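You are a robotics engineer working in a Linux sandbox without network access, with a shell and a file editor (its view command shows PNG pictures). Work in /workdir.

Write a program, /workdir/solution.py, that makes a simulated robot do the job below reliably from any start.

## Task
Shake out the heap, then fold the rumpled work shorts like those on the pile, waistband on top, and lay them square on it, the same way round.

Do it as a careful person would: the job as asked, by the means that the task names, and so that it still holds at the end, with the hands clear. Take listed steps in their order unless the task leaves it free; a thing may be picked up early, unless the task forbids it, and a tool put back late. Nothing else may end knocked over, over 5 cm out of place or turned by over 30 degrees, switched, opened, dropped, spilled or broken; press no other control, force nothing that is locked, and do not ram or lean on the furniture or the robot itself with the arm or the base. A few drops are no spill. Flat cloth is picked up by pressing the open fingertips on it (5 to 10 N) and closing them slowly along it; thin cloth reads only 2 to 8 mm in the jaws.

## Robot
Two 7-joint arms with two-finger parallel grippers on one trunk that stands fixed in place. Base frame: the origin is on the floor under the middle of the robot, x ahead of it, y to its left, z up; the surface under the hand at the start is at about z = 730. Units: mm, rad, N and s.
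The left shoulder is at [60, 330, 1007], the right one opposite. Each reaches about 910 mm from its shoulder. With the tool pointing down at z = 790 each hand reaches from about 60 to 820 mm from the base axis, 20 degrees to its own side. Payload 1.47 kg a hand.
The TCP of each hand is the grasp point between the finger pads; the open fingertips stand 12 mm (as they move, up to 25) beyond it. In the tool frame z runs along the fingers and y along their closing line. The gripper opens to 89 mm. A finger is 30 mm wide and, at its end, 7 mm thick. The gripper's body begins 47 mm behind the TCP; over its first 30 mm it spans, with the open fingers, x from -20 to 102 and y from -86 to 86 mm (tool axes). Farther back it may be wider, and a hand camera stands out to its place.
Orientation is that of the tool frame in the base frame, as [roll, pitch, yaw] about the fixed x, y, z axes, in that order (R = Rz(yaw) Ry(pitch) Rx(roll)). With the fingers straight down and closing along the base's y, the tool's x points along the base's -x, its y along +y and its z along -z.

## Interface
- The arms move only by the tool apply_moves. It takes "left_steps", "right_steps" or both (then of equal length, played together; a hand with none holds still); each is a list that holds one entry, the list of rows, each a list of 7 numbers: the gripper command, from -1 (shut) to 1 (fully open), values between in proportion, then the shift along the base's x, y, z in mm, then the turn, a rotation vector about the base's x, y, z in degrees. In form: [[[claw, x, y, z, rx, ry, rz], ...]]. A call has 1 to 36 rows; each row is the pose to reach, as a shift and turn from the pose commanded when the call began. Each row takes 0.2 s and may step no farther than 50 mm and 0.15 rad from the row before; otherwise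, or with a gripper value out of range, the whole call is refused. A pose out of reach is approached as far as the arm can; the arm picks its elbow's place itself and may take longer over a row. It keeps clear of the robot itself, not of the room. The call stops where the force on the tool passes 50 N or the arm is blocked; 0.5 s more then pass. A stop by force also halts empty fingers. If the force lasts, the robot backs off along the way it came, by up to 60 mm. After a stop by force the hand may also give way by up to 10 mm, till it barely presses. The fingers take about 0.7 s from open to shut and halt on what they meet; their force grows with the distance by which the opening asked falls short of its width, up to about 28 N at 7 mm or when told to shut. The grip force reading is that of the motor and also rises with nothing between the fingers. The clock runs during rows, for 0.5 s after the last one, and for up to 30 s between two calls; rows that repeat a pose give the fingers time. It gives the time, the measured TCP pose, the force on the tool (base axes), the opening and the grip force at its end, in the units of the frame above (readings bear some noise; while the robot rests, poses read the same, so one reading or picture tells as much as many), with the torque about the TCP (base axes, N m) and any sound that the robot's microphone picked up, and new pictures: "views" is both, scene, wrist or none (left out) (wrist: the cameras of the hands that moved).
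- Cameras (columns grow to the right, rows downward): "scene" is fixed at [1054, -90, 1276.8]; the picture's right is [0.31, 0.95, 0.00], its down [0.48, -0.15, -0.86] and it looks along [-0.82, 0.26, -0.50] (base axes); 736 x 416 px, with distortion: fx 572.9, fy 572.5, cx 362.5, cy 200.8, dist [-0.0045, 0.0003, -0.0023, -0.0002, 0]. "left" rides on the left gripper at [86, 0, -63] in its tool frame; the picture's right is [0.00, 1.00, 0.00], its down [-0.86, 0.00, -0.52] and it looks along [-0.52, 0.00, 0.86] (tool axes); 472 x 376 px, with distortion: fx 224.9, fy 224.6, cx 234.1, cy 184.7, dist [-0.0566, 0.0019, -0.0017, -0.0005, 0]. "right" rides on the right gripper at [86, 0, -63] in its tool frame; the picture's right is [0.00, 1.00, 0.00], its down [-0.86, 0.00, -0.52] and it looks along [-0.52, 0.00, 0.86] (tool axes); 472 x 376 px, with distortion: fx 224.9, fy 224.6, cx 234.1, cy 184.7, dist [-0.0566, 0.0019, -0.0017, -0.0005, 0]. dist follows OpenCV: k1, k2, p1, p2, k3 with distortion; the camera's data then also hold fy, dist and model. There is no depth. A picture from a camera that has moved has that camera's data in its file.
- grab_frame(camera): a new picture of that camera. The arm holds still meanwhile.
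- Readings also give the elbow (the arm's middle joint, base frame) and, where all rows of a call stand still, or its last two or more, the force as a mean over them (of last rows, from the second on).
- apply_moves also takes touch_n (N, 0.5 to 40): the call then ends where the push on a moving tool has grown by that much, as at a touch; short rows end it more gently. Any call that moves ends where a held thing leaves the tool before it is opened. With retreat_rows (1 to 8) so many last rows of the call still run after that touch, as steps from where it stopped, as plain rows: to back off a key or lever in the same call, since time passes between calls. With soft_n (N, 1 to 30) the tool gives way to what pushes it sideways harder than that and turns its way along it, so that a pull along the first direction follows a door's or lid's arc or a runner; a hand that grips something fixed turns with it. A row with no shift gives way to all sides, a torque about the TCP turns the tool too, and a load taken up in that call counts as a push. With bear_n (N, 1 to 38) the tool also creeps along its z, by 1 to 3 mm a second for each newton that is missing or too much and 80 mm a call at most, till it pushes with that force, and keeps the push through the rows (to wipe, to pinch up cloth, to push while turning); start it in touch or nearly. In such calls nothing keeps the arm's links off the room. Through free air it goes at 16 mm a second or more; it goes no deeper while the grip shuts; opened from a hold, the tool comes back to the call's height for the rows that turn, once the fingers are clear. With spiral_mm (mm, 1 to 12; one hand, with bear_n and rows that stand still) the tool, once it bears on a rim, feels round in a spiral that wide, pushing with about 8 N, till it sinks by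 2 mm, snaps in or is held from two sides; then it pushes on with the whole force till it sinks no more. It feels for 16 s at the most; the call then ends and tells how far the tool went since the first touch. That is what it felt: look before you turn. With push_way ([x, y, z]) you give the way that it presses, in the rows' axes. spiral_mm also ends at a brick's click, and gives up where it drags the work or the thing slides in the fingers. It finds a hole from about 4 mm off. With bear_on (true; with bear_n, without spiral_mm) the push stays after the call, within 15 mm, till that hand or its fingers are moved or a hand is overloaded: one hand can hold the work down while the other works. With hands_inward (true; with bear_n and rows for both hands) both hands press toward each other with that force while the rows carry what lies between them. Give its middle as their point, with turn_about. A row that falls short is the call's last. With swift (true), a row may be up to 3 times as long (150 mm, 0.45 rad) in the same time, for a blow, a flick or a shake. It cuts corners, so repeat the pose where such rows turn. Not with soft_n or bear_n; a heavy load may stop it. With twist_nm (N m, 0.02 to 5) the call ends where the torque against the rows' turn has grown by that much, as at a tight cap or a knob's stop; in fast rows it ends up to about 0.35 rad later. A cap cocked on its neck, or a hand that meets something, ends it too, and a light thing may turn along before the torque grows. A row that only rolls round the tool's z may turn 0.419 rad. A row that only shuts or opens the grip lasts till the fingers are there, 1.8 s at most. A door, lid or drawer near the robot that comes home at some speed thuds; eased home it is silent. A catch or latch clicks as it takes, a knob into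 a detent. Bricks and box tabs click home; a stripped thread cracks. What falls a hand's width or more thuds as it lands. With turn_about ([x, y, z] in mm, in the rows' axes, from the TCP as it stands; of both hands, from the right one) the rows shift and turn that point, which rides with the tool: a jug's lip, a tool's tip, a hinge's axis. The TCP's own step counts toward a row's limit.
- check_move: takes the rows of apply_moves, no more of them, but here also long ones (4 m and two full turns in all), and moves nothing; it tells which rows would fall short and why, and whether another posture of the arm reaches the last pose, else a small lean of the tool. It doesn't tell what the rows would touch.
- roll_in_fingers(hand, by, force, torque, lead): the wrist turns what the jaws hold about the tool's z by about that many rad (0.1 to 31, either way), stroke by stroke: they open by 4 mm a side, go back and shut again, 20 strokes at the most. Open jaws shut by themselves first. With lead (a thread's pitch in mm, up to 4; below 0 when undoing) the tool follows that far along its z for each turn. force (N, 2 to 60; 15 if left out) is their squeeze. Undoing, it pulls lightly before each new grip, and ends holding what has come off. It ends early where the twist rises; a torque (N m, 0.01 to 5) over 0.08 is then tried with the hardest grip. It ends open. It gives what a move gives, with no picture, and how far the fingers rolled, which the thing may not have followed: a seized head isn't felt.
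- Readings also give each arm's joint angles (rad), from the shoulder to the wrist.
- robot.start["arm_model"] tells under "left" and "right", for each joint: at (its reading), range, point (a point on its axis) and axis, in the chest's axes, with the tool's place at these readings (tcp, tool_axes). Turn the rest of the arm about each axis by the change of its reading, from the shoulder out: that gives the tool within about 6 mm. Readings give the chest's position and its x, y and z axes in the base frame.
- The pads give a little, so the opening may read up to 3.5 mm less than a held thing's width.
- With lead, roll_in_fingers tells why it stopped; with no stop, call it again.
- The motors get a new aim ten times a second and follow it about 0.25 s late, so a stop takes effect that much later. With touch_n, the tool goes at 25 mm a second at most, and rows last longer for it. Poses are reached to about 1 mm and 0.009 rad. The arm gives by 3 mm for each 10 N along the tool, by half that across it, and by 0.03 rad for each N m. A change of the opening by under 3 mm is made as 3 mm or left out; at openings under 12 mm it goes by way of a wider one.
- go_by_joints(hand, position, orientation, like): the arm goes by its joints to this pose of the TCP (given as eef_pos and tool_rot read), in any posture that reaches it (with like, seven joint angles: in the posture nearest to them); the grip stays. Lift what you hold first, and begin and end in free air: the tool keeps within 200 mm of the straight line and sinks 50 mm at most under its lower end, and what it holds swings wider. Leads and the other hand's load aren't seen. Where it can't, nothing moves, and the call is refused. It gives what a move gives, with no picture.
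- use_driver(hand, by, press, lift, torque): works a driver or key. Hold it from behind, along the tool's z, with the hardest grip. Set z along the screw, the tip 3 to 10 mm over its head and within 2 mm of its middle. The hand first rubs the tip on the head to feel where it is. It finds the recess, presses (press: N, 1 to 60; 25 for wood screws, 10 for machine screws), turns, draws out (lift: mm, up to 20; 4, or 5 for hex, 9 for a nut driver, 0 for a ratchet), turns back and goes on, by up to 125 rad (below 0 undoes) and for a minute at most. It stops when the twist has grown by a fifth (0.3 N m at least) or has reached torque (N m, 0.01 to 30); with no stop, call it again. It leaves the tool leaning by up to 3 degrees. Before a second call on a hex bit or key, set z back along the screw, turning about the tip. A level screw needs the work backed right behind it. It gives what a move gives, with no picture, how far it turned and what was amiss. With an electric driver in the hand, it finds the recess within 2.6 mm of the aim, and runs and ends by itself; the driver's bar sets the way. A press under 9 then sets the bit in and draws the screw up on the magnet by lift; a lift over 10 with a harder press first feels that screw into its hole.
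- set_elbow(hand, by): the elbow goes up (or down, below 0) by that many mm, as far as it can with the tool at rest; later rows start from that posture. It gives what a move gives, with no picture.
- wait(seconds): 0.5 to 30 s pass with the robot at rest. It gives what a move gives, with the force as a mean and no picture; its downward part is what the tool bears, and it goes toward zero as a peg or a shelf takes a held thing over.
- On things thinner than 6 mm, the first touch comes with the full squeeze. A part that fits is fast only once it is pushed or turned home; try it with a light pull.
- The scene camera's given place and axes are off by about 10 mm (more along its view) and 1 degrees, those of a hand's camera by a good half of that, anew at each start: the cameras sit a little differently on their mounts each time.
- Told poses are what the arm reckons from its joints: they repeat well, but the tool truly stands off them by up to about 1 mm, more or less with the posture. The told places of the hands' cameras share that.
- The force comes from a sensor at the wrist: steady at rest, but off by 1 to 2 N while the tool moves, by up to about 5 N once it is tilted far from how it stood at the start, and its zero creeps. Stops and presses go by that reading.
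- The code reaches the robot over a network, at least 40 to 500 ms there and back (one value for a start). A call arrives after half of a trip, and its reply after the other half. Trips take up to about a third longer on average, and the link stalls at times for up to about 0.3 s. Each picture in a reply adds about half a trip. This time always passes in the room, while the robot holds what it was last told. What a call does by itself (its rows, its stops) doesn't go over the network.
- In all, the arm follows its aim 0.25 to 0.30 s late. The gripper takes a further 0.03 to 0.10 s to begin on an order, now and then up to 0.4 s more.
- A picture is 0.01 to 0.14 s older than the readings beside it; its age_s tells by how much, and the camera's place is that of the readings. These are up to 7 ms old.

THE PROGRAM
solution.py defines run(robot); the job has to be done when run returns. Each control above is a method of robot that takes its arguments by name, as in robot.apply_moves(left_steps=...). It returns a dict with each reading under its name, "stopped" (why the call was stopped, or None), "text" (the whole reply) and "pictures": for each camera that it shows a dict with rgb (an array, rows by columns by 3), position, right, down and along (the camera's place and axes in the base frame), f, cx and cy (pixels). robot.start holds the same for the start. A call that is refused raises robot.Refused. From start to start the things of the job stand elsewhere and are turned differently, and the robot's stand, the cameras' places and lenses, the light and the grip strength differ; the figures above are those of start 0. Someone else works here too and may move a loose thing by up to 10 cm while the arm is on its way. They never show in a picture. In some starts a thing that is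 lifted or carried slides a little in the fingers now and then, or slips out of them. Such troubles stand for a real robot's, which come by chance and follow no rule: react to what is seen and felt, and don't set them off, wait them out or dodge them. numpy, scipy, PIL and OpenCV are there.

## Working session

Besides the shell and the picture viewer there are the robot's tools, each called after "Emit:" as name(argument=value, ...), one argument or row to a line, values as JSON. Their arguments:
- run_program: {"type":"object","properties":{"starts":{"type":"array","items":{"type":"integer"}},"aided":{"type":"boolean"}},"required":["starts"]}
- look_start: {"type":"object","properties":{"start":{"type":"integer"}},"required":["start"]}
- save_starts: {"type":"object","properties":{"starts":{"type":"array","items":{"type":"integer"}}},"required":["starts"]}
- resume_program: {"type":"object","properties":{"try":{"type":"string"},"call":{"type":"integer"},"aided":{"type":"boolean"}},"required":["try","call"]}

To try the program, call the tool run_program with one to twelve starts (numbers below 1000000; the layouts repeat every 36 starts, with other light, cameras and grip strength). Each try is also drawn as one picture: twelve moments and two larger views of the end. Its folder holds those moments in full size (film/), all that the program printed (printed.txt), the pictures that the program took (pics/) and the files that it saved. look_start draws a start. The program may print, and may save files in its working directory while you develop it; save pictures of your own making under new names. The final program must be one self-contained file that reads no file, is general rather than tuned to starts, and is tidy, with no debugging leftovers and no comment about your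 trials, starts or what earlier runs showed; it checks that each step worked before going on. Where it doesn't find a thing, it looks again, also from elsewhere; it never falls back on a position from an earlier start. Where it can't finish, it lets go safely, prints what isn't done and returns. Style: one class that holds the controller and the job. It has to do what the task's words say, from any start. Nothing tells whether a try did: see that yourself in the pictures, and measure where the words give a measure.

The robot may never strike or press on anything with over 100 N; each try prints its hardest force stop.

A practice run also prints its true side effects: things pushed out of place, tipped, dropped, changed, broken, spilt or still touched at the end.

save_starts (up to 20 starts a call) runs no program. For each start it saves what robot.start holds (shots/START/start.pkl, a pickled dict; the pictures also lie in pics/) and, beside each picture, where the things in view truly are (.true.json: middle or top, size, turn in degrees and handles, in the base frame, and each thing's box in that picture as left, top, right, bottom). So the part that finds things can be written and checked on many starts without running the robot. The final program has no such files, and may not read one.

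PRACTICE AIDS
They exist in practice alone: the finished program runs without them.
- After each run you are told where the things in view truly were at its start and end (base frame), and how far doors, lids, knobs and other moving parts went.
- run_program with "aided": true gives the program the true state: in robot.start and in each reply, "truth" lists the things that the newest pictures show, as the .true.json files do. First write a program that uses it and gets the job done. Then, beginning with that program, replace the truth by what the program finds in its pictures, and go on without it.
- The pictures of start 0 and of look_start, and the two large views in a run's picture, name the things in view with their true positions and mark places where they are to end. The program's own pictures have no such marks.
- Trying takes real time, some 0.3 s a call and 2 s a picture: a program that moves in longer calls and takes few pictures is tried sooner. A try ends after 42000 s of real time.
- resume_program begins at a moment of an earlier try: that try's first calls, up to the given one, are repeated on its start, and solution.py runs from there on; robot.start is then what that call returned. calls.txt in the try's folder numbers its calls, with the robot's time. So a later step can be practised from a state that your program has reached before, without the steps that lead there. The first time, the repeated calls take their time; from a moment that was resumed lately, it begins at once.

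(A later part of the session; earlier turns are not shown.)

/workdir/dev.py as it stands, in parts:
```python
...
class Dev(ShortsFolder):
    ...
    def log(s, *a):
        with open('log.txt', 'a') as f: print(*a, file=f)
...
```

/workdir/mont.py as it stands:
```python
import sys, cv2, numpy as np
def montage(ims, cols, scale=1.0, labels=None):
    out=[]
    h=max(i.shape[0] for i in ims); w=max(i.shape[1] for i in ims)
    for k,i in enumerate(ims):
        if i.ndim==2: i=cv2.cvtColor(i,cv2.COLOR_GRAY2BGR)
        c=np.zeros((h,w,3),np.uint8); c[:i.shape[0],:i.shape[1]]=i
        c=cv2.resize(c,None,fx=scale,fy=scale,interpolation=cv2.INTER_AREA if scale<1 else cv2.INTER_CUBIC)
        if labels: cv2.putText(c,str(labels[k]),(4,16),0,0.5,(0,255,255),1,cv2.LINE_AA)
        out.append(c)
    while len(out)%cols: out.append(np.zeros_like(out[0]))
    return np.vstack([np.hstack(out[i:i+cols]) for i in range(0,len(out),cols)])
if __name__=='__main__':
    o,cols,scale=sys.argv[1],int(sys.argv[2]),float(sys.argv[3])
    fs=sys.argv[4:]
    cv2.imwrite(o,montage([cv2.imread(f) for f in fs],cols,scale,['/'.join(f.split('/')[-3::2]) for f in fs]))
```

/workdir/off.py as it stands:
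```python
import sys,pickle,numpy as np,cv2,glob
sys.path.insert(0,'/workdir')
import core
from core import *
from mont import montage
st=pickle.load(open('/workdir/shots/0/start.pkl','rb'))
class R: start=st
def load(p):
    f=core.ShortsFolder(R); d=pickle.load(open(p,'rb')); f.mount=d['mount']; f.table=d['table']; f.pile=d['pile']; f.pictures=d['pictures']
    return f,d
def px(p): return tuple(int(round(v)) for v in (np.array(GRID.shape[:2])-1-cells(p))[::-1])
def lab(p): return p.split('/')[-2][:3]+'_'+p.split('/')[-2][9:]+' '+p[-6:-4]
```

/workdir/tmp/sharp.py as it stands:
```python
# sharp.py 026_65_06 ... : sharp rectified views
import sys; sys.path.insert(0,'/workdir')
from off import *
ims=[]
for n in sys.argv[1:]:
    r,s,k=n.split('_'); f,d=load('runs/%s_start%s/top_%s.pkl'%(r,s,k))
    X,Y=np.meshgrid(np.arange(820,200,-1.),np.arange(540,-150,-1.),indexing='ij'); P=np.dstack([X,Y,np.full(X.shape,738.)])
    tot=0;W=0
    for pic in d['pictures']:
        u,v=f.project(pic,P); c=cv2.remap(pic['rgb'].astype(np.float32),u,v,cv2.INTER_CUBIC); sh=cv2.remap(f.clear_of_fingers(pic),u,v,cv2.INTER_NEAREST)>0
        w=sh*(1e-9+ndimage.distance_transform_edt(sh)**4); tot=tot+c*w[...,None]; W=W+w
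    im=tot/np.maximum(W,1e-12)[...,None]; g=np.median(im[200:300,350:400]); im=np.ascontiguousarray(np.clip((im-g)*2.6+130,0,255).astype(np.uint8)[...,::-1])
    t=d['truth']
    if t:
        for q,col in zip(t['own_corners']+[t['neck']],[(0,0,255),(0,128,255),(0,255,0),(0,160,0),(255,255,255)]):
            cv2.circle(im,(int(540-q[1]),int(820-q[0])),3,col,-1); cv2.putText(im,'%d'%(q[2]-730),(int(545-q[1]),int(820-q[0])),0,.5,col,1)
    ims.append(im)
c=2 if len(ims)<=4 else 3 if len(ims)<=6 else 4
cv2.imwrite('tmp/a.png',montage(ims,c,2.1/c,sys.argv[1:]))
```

View /workdir/tmp/b.png

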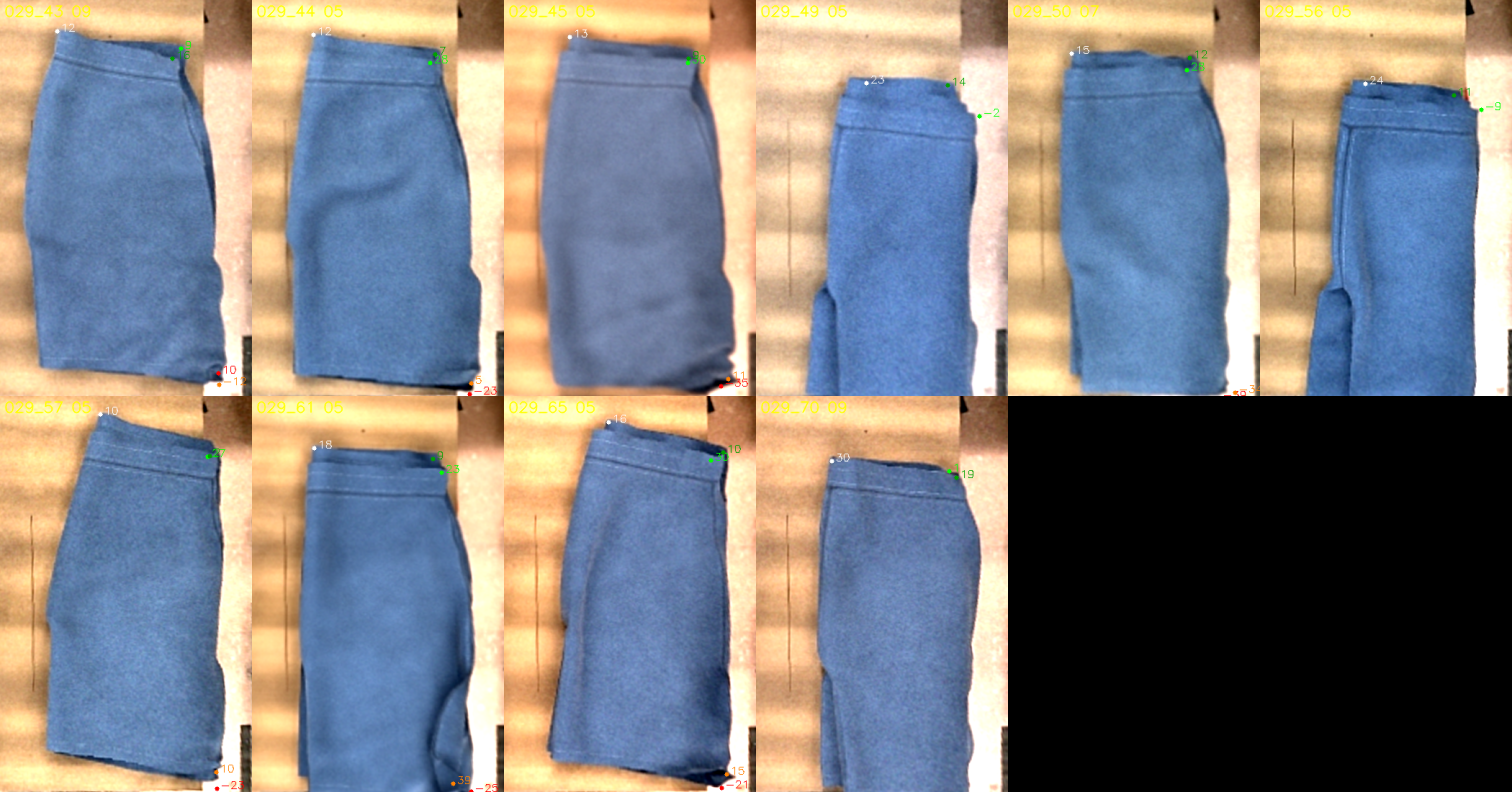

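View /workdir/tmp/a.png

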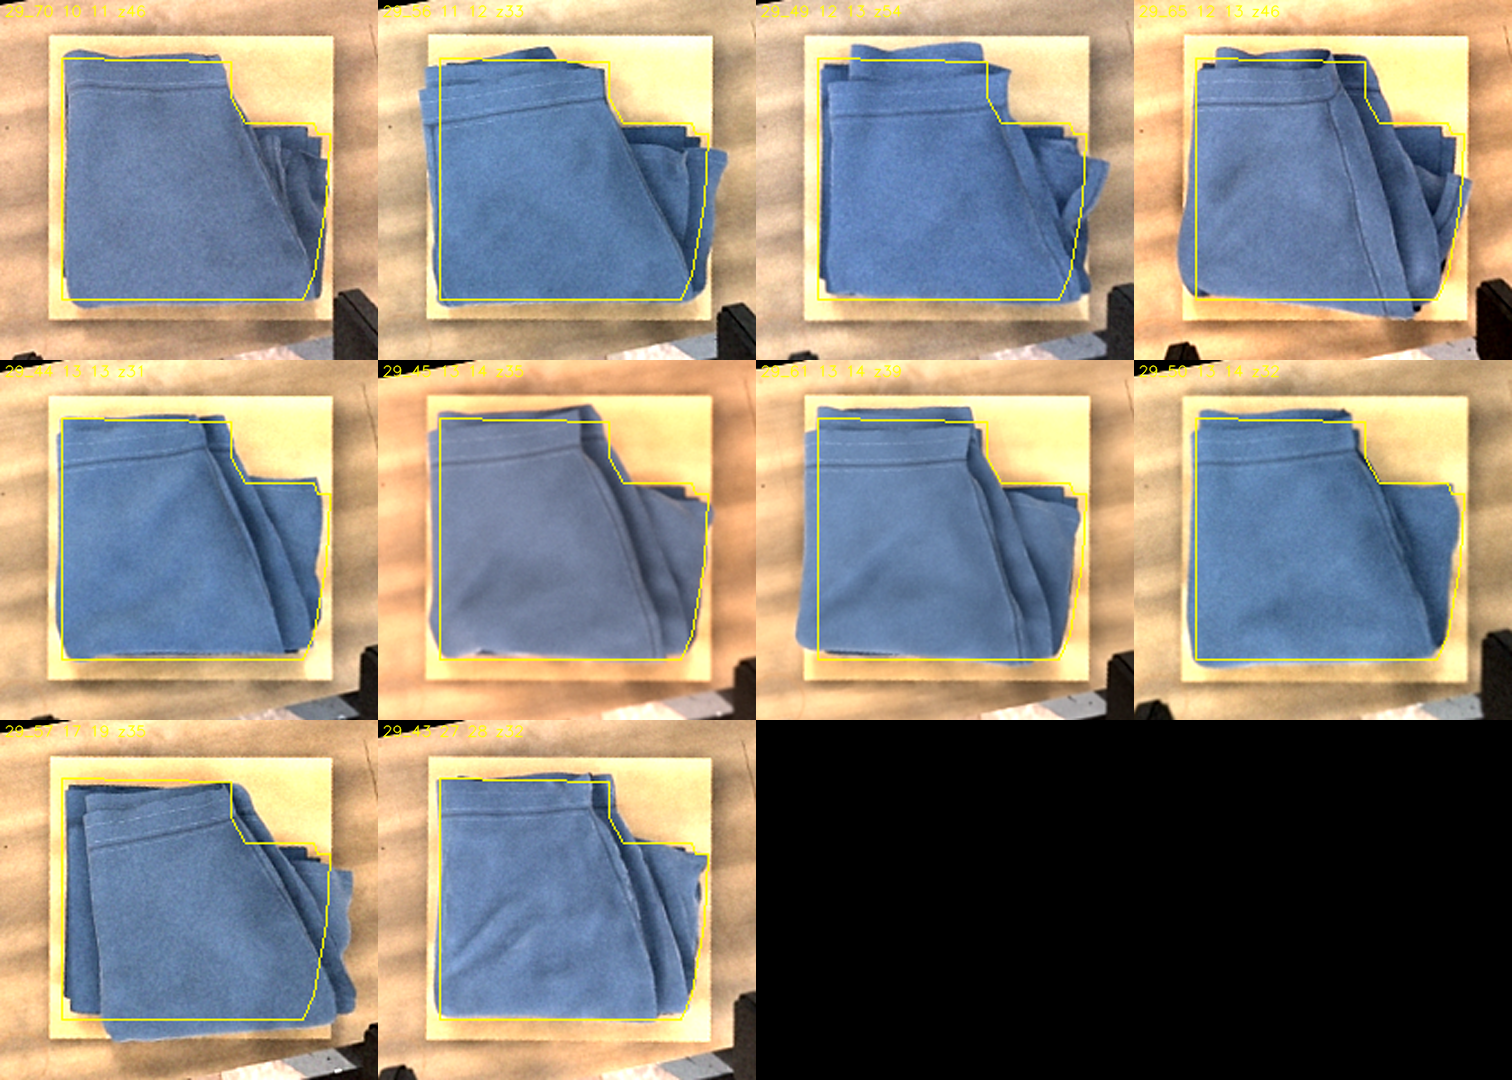

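```bash
cd /workdir && cat > tmp/halfeval.py <<'EOF'
import sys,glob,re,ast,numpy as np
for run in sys.argv[1:]:
  for d in sorted(glob.glob('runs/%s_start*'%run)):
    L=[l for l in open(d+'/log.txt').read().split('\n') if not l.startswith('   true')]
    var=next((l[11:] for l in L if l.startswith('== variant')),'')
    for i,l in enumerate(L):
        if not l.startswith('== fold ['): continue
        flat=next(x for x in L[i::-1] if x.startswith('== flat fit')); half=next((x for x in L[i:] if x.startswith('== half fit')),None)
        if not half: continue
        tr=lambda x:np.array(ast.literal_eval(x[x.index('([['):])[0],float)
        a,b=tr(flat),tr(half); pl=ast.literal_eval(flat[12:flat.index(']')+1]); pl2=[float(x) for x in half[13:half.index(']')].split()]
        back=a[1,1]>a[0,1]
        o=[1,0,2,3] if back else [0,1,3,2]   # top hem, low hem, top waist, low waist
        calls=[x for x in L[i+1:i+14] if x.startswith('#')]
        k=max(j for j,x in enumerate(calls) if 'bear_n' in x)
        P=[re.findall(r' [lr](\[[^]]*\]) F(\[[^]]*\]) w(-?[\d.]+)',x) for x in calls[k:k+6]]
        P=[[(np.array(ast.literal_eval(p)),np.array(ast.literal_eval(f)),float(w)) for p,f,w in x] for x in P]
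        j=next(j for j,x in enumerate(P) if x[0][0][2]>840)
        print(d[5:8],d[14:],var,'B' if back else 'F','drag' if j>2 else '    ','flat',np.round(pl).astype(int),'->',np.round(np.array(pl2)-pl).astype(int),'hem0',a[o[0]].astype(int),'w',P[1][0][2],P[1][1][2],'Fmid',P[j][1][1][0],'end L',P[j+1][0][0],P[j+1][0][1],'R',P[j+1][1][0],P[j+1][1][1],'w',P[j+1][1][2],'| dlowwaist',(b[o[3]]-a[o[3]]).astype(int)[:2],'top-low waist',(b[o[2]]-b[o[3]]).astype(int)[:2])
EOF
python3 tmp/halfeval.py 028 029; python3 tmp/sharp.py 029_41_06 029_41_07 029_49_04 029_56_04 029_57_04 029_65_04 029_70_08 029_44_04
```

```text
028 47 172 -6 B      flat [731 138  -8] -> [-19 -30  -3] hem0 [297 489 746] w 2.9 2.9 Fmid 3.2 end L [595 -47 766] [-4.8  0.   5.2] R [255 -67 765] [ 4.4  1.8 16.3] w 3.6 | dlowwaist [-22 -16] top-low waist [-12  -4]
028 48 157 8 B      flat [735 135  -6] -> [-23 -15   1] hem0 [303 473 742] w 2.3 3.3 Fmid 5.2 end L [606 -55 767] [-6.4 -0.7  0.7] R [275 -66 767] [ 4.2  3.  16.7] w 3.6 | dlowwaist [-17 -12] top-low waist [-10  -4]
028 58 172 8 F      flat [734 140  -8] -> [ 3  2 -2] hem0 [299 482 741] w 3.0 8.5 Fmid 2.4 end L [602 -39 769] [-1.1  0.3 -0.2] R [261 -52 764] [-0.8  0.8  9.7] w 3.0 | dlowwaist [ 0 -1] top-low waist [ 1 21]
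028 67 172 -6 B      flat [736 137  -6] -> [-22 -38  -3] hem0 [289 472 743] w 3.5 3.5 Fmid 5.4 end L [605 -51 767] [-8.7 -0.9  2.3] R [269 -72 772] [ 9.6  2.5 16.3] w 3.8 | dlowwaist [-18 -14] top-low waist [-11 -29]
028 71 172 8 B      flat [734 138  -6] -> [  1 -10  -1] hem0 [307 478 746] w 3.2 8.0 Fmid 1.7 end L [603 -48 763] [-3.  -0.6  1.9] R [272 -67 766] [3.4 1.3 3.6] w 2.9 | dlowwaist [ 1 -6] top-low waist [-5  3]
029 41 157.0 -1 F      flat [734 137  -7] -> [-63 -39   4] hem0 [300 482 749] w 2.9 2.9 Fmid 7.6 end L [592 -53 765] [-14.6  -1.1   7.8] R [266 -61 775] [15.5  2.4  8.1] w 2.9 | dlowwaist [-42 -11] top-low waist [-35 -40]
029 43 157.0 4 F      flat [741 137  -7] -> [ 2  4 -1] hem0 [303 481 745] w 2.7 8.2 Fmid 1.2 end L [610 -46 761] [-0.1  0.4  0.6] R [273 -68 762] [-0.3  0.7  5.2] w 3.7 | dlowwaist [ 1 -6] top-low waist [-14  12]
029 44 157.0 -1 B      flat [732 133  -6] -> [ 3 -4 -1] hem0 [289 474 745] w 3.6 2.9 Fmid 0.2 end L [601 -51 762] [-0.3 -0.3  1.7] R [260 -76 771] [-0.2  0.2  0.6] w 2.9 | dlowwaist [ 1 -2] top-low waist [-12   7]
029 45 157.0 4 B      flat [732 127  -6] -> [0 3 0] hem0 [291 467 744] w 2.3 9.6 Fmid 0.7 end L [601 -58 762] [-1.3  0.5  2.1] R [264 -76 769] [1.2 0.7 0.1] w 3.2 | dlowwaist [ 1 -1] top-low waist [-6  1]
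029 49 157.0 -1 B      flat [733 136  -7] -> [-40 -59  -6] hem0 [292 472 745] w 2.4 3.6 Fmid 5.1 end L [596 -52 764] [-9.2  0.8  6.5] R [262 -61 773] [8.4 2.4 6.7] w 3.1 | dlowwaist [-38 -18] top-low waist [-43 -44]
029 50 157.0 4 B      flat [738 135  -6] -> [-28  -6   3] hem0 [297 450 748] w 2.3 3.9 Fmid 4.8 end L [606 -57 762] [-3.5 -0.3  1.3] R [280 -68 768] [ 5.8 -1.4 10.2] w 3.6 | dlowwaist [-7 -3] top-low waist [-17   4]
029 56 157.0 -1 B      flat [732 136  -7] -> [-46 -61  -6] hem0 [295 493 741] w 3.2 2.9 Fmid 7.4 end L [594 -52 767] [-13.4  -2.4   3.8] R [262 -71 774] [15.7  2.4  4. ] w 2.9 | dlowwaist [-48 -21] top-low waist [-20 -38]
029 57 157.0 4 B      flat [739 135  -6] -> [ 19 -54  -7] hem0 [294 473 746] w 3.3 3.6 Fmid 2.2 end L [610 -50 762] [-0.1  0.3 -0.2] R [273 -76 763] [-0.4  0.1  3.4] w 2.7 | dlowwaist [ -3 -46] top-low waist [-1  3]
029 61 157.0 4 B      flat [728 130  -8] -> [-16  -8   0] hem0 [294 475 743] w 2.5 3.2 Fmid 4.7 end L [591 -55 762] [-4.6  0.4  1.4] R [257 -62 772] [4.3 0.  5. ] w 3.6 | dlowwaist [-3  9] top-low waist [-19 -12]
029 65 157.0 -1 B      flat [734 137  -6] -> [ 16 -51  -6] hem0 [290 472 745] w 2.7 9.2 Fmid 1.3 end L [605 -48 762] [ 0.4 -0.6  0.9] R [266 -80 769] [-0.3  0.9  0.8] w 9.5 | dlowwaist [ -3 -55] top-low waist [-11  17]
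029 70 157.0 4 F      flat [734 140  -6] -> [-37 -33   0] hem0 [299 471 748] w 2.3 3.2 Fmid 2.4 end L [602 -52 763] [-6.8  0.4  4.6] R [276 -78 768] [4.6 0.9 9.1] w 3.5 | dlowwaist [-26 -14] top-low waist [ -9 -10]
```

View /workdir/tmp/a.png

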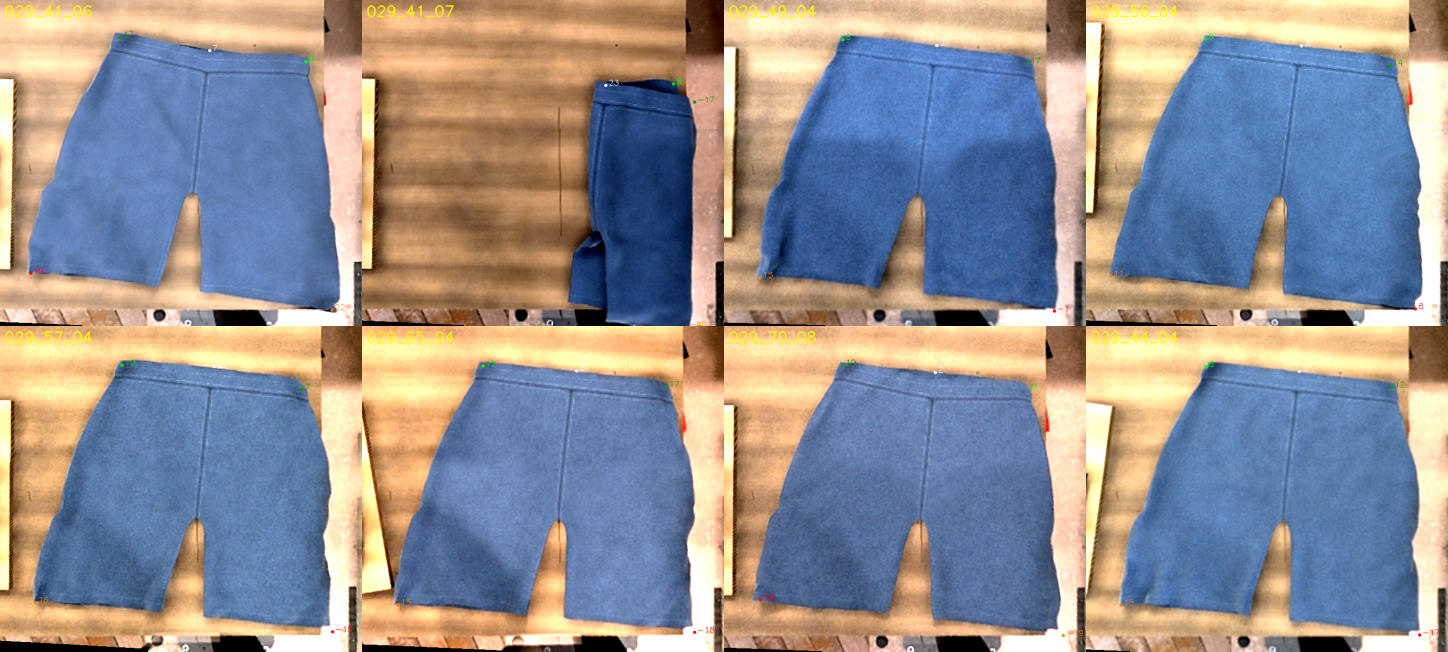

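```bash
cd /workdir && cat tmp/foldfilm.py; python3 tmp/foldfilm.py 029 41 56 57 44
```

```text
import sys,glob,json,cv2,numpy as np
sys.path.insert(0,'/workdir')
from mont import montage
run=sys.argv[1]; ims=[];lb=[]
for s in sys.argv[2:]:
    fs=sorted(glob.glob('runs/%s_start%s/pics/*_scene.png'%(run,s)))[:]
    fs=[f for f in fs if int(f.split('/')[-1][:3])>5]
    n=[int(f.split('/')[-1][:3]) for f in fs]
    k=next((i for i in range(3,len(n)) if n[i]-n[i-1]>4 and i>4),len(n))
    for f in fs[k-4:k]:
        ims.append(np.clip(cv2.imread(f)[130:330,130:450]*1.4,0,255).astype(np.uint8)); lb.append(s+' '+f[-13:-10])
cv2.imwrite('tmp/a.png',montage(ims,4,1.2,lb))
```

View /workdir/tmp/a.png

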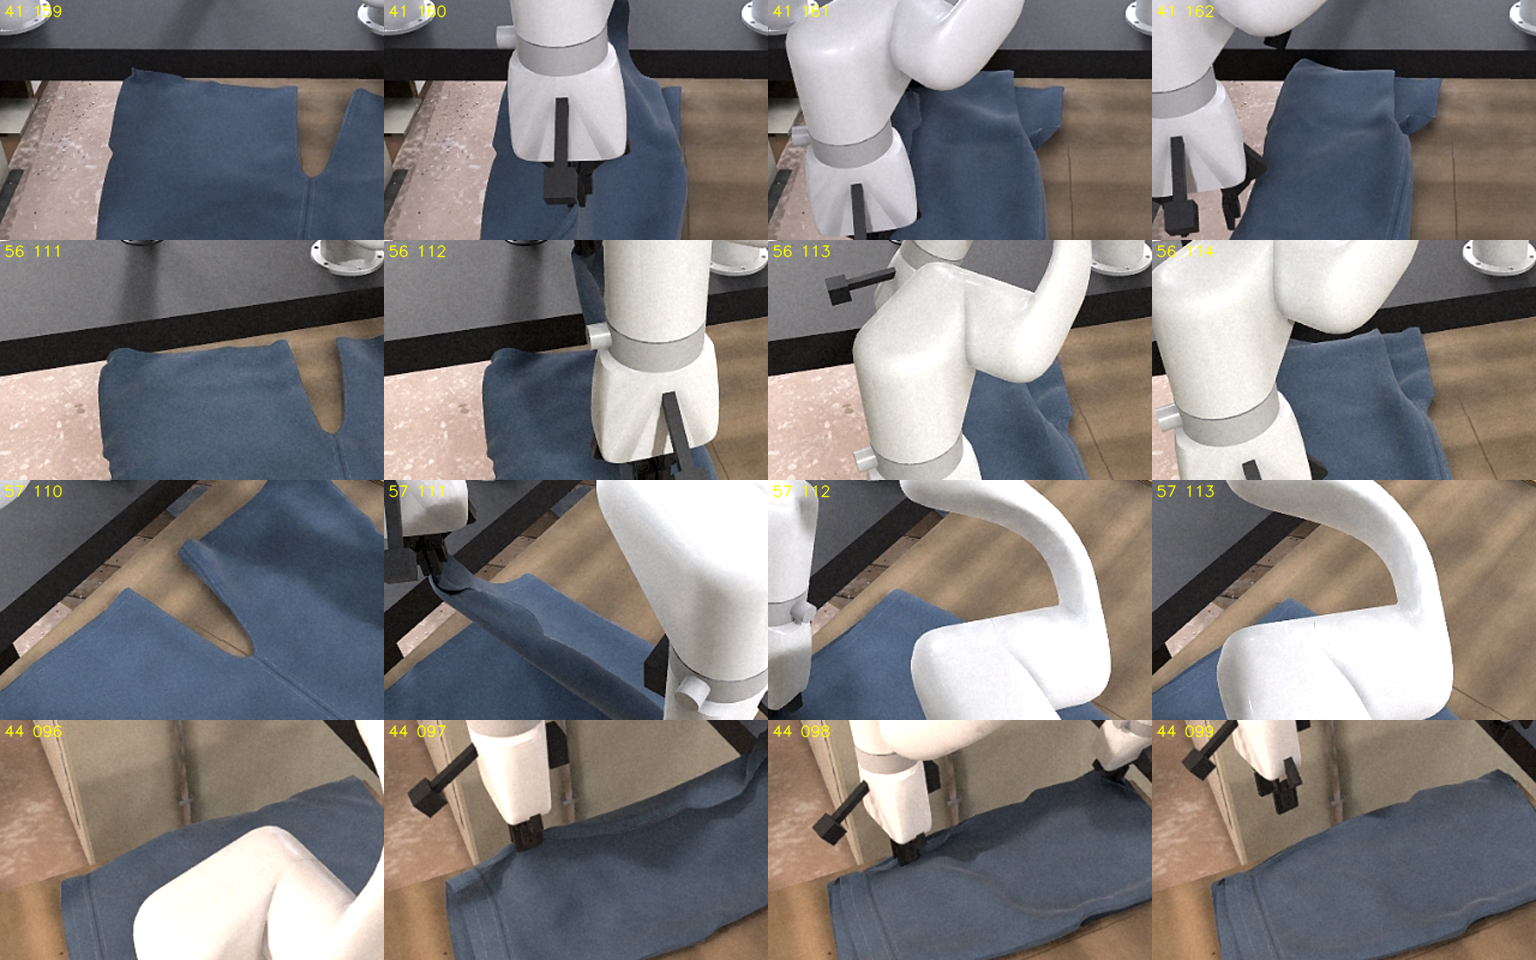

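```bash
cd /workdir; ls; wc -l core.py dev.py exp.py; cat exp.py; cat dev.py
```

```text
__pycache__
body.py
calib.py
core.py
dev.py
ed.py
exp.py
fake.py
fin.py
geo.py
kin.py
lib0.py
mk.sh
mont.py
off.py
pics
runs
shots
solution.py
start0
tmp
tops.py
 1167 core.py
  129 dev.py
   11 exp.py
 1307 total

STARTS = [41, 43, 44, 45, 49, 50, 56, 57, 58, 61, 65, 70]
def run(robot):
    global TAB_WAY, TAB_SHORT
    n = STARTS.index(int(os.getcwd().split('start')[-1])) if 'dry' not in os.getcwd() else 0
    TAB_SHORT = (-1, 4)[n % 2]
    s = Dev(robot)
    s.limit = s.redo_limit = 395
    s.log('== variant', TAB_WAY, TAB_SHORT)
    s.work()
    print(' '.join(s.history), '| real', round(time.time()-s.robot.t0))


import os, pickle, time, json
class Tap:
    def __init__(s, robot, owner):
        s.r = robot; s.start = robot.start; s.Refused = robot.Refused; s.n = 0; s.o = owner; s.truth = None; s.pile = None; s.t0 = time.time()
    def __getattr__(s, name):
        def call(**kw):
            t0 = time.time(); s.n += 1
            try: l = getattr(s.r, name)(**kw)
            except s.Refused as e:
                s.o.log('REFUSED', s.n, name, e); raise
            if name == 'check_move': return l
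            for t in l.get('truth') or []:
                if t['name'] == 'blue work shorts': s.truth = t
                if t['name'].startswith('folded') and t['centre'][2] > 759: s.pile = t
            if 't' not in l: return l
            notes = [x[:170] for x in l['text'].split('\n') if (':' not in x[:26] and not x.startswith(('left joints', 'right joints'))) or 'sound' in x]
            opts = {k: v for k, v in kw.items() if not k.endswith('_steps') and k not in ('views', 'like', 'position', 'orientation')}
            notes = [x for x in notes if not x.startswith('hardest')]
            s.o.log('#%d' % s.n, name[:5], opts or '', 't%.1f' % l['t'], 'r%.0f' % (time.time()-t0), *['%s%s F%s w%s/%.0f e%d q%s' % (h[0], np.round(l[h+'_eef_pos']).astype(int).tolist(), l[h+'_wrist_force'], l[h+'_width'], l[h+'_finger_force'], l[h+'_elbow'][1], np.round(np.array(l[h+'_joint angles'])[[2,4,6]], 1).tolist()) for h in HANDS if h+'_steps' in kw or kw.get('hand') == h], *notes)
            if any(t['name'] == 'blue work shorts' for t in l.get('truth') or []): s.o.log('   true', s.o.brief())
            return l
        return call

class Dev(ShortsFolder):
    KEEP = ('robot', 'reading')
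    def __init__(s, robot, state=None):
        s.k = 0
        tap = Tap(robot, s)
        if state is None: super().__init__(tap)
        else:
            s.__dict__.update(pickle.load(open(state, 'rb'))); s.robot = tap; s.reading = robot.start; tap.n = s.calls
    def log(s, *a):
        with open('log.txt', 'a') as f: print(*a, file=f)
    def note(s, *a):
        s.log('==', *a); print(*a, flush=True)
    def save(s, tag=''):
        s.calls = s.robot.n
        pickle.dump({k: v for k, v in s.__dict__.items() if k not in s.KEEP}, open('state_%d.pkl' % s.calls, 'wb'))
        s.log('== saved', tag, 'call', s.calls, s.robot.truth and s.robot.truth['centre'], s.robot.pile and s.robot.pile['centre'], s.pile.round())
    film = None; mask = None; drapes = 0; limit = 330; redo_until = 0; redo_limit = 330
    def play(s, rows, **o):
        if s.film and o.get('views') == 'none' and 'bear_n' not in o: o['views'] = s.film
        return super().play(rows, **o)
    def filmed(s, kind, f, *a):
        s.film = kind
        try: return f(*a)
        finally: s.film = None
    def advance(s):
        if s.reading['t'] > s.limit and s.history[-1] not in ('halved', 'take', 'waist'):
            s.survey(); s.draw('end', s.mask); raise Unfinished('time')
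        s.save(' '.join(s.history[-3:]))
        return super().advance()
    def survey(s):
        s.mask = super().survey(); s.seen = s.pictures; s.polys = []
        return s.mask
    def waistband(s, mask):
        r = super().waistband(mask)
        if r[0] is not None: s.polys.append(r[0]); s.log('== band', round(np.linalg.norm(r[0][-1]-r[0][0])), r[2])
        return r
    def pinch(s, poses, *a, **k):
        tag = s.history[-1] if not s.stage else s.stage
        s.draw(tag, s.mask, [p[:2] for p in poses.values()], s.polys, pictures=s.seen); s.log('==', tag, [np.round(p).astype(int).tolist() for p in poses.values()])
        ok = super().pinch(poses, *a, **k)
        if not ok: s.log('== pinch failed')
        return ok
    stage = None
    def brief(s):
        t = s.robot.truth
        return t and (np.round(t['own_corners']+[t['neck']]).astype(int).tolist(), t['top_z'], t['lies_open'])
    def lies_flat(s, mask):
        place, m = fit(FLAT, mask, [SLANT], s.edge); r = super().lies_flat(mask); s.polys.append(placed(FLAT, place))
        s.log('== flat fit', place.round(1).tolist(), s.overhangs(place).round(), np.percentile(abs(m), [50, 90, 100]).round(1), r is not None, s.brief()); return r
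    def lies_halved(s, mask):
        place, m = fit(HALF, mask, [SLANT], s.edge); r = super().lies_halved(mask); s.polys.append(placed(HALF, place))
        s.log('== half fit', place.round(1), np.percentile(abs(m), [50, 90, 100]).round(1), r is not None, s.brief()); return r
    def lift_pair(s, *a):
        g = super().lift_pair(*a); s.log('== gap', round(g)); return g
    def fold_in_half(s, *a):
        s.stage = 'fold'
        try: return s.filmed('scene', super().fold_in_half, *a)
        finally: s.stage = None
    def drape_on_pile(s, *a):
        return s.filmed('both', super().drape_on_pile, *a)
    def move_board(s, goal, *a):
        if goal is NEAR_SPOT: s.draw('halved', s.mask, [], s.polys, pictures=s.seen)
        return super().move_board(goal, *a)
    def take_at_fold(s, mask, place):
        s.log('== sides', s.sides_at(mask, place, HOLD_AT), 'overhangs', s.overhangs(place).round())
        g = s.filmed('both', super().take_at_fold, mask, place); s.log('== took', g, s.reading['left_width'], s.reading['right_width']); return g
    tidy = True
    def tidy_up(s):
        if s.tidy: super().tidy_up()
    def put_down(s):
        s.log('== put down', s.holding); return super().put_down()
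    def measure_packet(s):
        beyond, creases = super().measure_packet(); pile = s.pile; s.drapes += 1
        s.draw('final', None, [], [placed(PACKET, pile)], height=s.table+50)
        t = s.robot.truth; loc = lambda p: np.r_[placed(np.array(p[:2])-pile[:2], [0, 0, -pile[2]]), p[2]-774].round().astype(int).tolist()
        s.log('== final beyond', beyond.round(), 'creases', round(creases, 3), *(('top', t['top_z']-774, 'corners', [loc(p) for p in t['corners']], 'own', [loc(p) for p in t['own_corners']], 'neck', loc(t['neck'])) if t else ()))
        pictures = s.pictures; s.move({'left': s.rest_pose('left')})
        side = s.look(right=s.eye([*placed([0, -330], pile), s.table+230], pile[2]+80, 70*toward(pile[2]+80)))['right']
        cv2.imwrite('side_%d.png' % s.drapes, side['rgb'][..., ::-1]); s.move({'right': s.rest_pose('right')}); s.pictures = pictures
        s.save('draped')
        return beyond, creases
    def lies_neatly(s):
        ok = super().lies_neatly(); s.log('== neat', ok)
        if not ok and s.reading['t'] > s.redo_limit: raise Unfinished('not neat')
        return ok and s.reading['t'] > s.redo_until
    def draw(s, tag, mask=None, marks=(), polys=(), pictures=None, height=None):
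        pictures = pictures or s.pictures
        tot = np.zeros(GRID.shape[:2]+(3,)); W = np.zeros(GRID.shape[:2])
        for p in pictures:
            c, sh = s.top_view(p, height or s.table+6); w = sh*(1e-12+ndimage.distance_transform_edt(sh)**3); tot += c*w[..., None]; W += w
        im = np.clip(tot/np.maximum(W, 1e-13)[..., None]*1.35, 0, 255).astype(np.uint8)
        px = lambda p: tuple(int(round(v)) for v in cells(p)[::-1])
        if mask is not None and mask.any():
            for p in outline(mask)[::4]: im[px(p)[::-1]] = (255, 255, 0)
        for poly in polys: cv2.polylines(im, [np.array([px(p) for p in poly])], True, (0, 255, 255), 1)
        t = s.robot.truth
        if t:
            for p, col in zip(t['own_corners']+[t['neck']], [(255, 0, 0), (255, 128, 0), (0, 255, 0), (0, 160, 0), (255, 255, 255)]): cv2.circle(im, px(p), 3, col, -1)
        for p in marks: cv2.drawMarker(im, px(p), (255, 0, 255), cv2.MARKER_TILTED_CROSS, 10, 2)
        s.k += 1
        im = np.ascontiguousarray(im[::-1, ::-1, ::-1])
        cv2.putText(im, '%s c%d %s' % (tag, s.robot.n, t['lies_open'] if t else ''), (im.shape[1]-330, im.shape[0]-6), 0, 0.5, (255, 255, 255), 1, cv2.LINE_AA)
        cv2.imwrite('top_%02d.png' % s.k, im)
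        pickle.dump(dict(mask=mask, truth=t, pictures=pictures, mount=s.mount, table=s.table, tag=tag, pile=s.pile, held=s.released, history=s.history, true_pile=s.robot.pile), open('top_%02d.pkl' % s.k, 'wb'))
```

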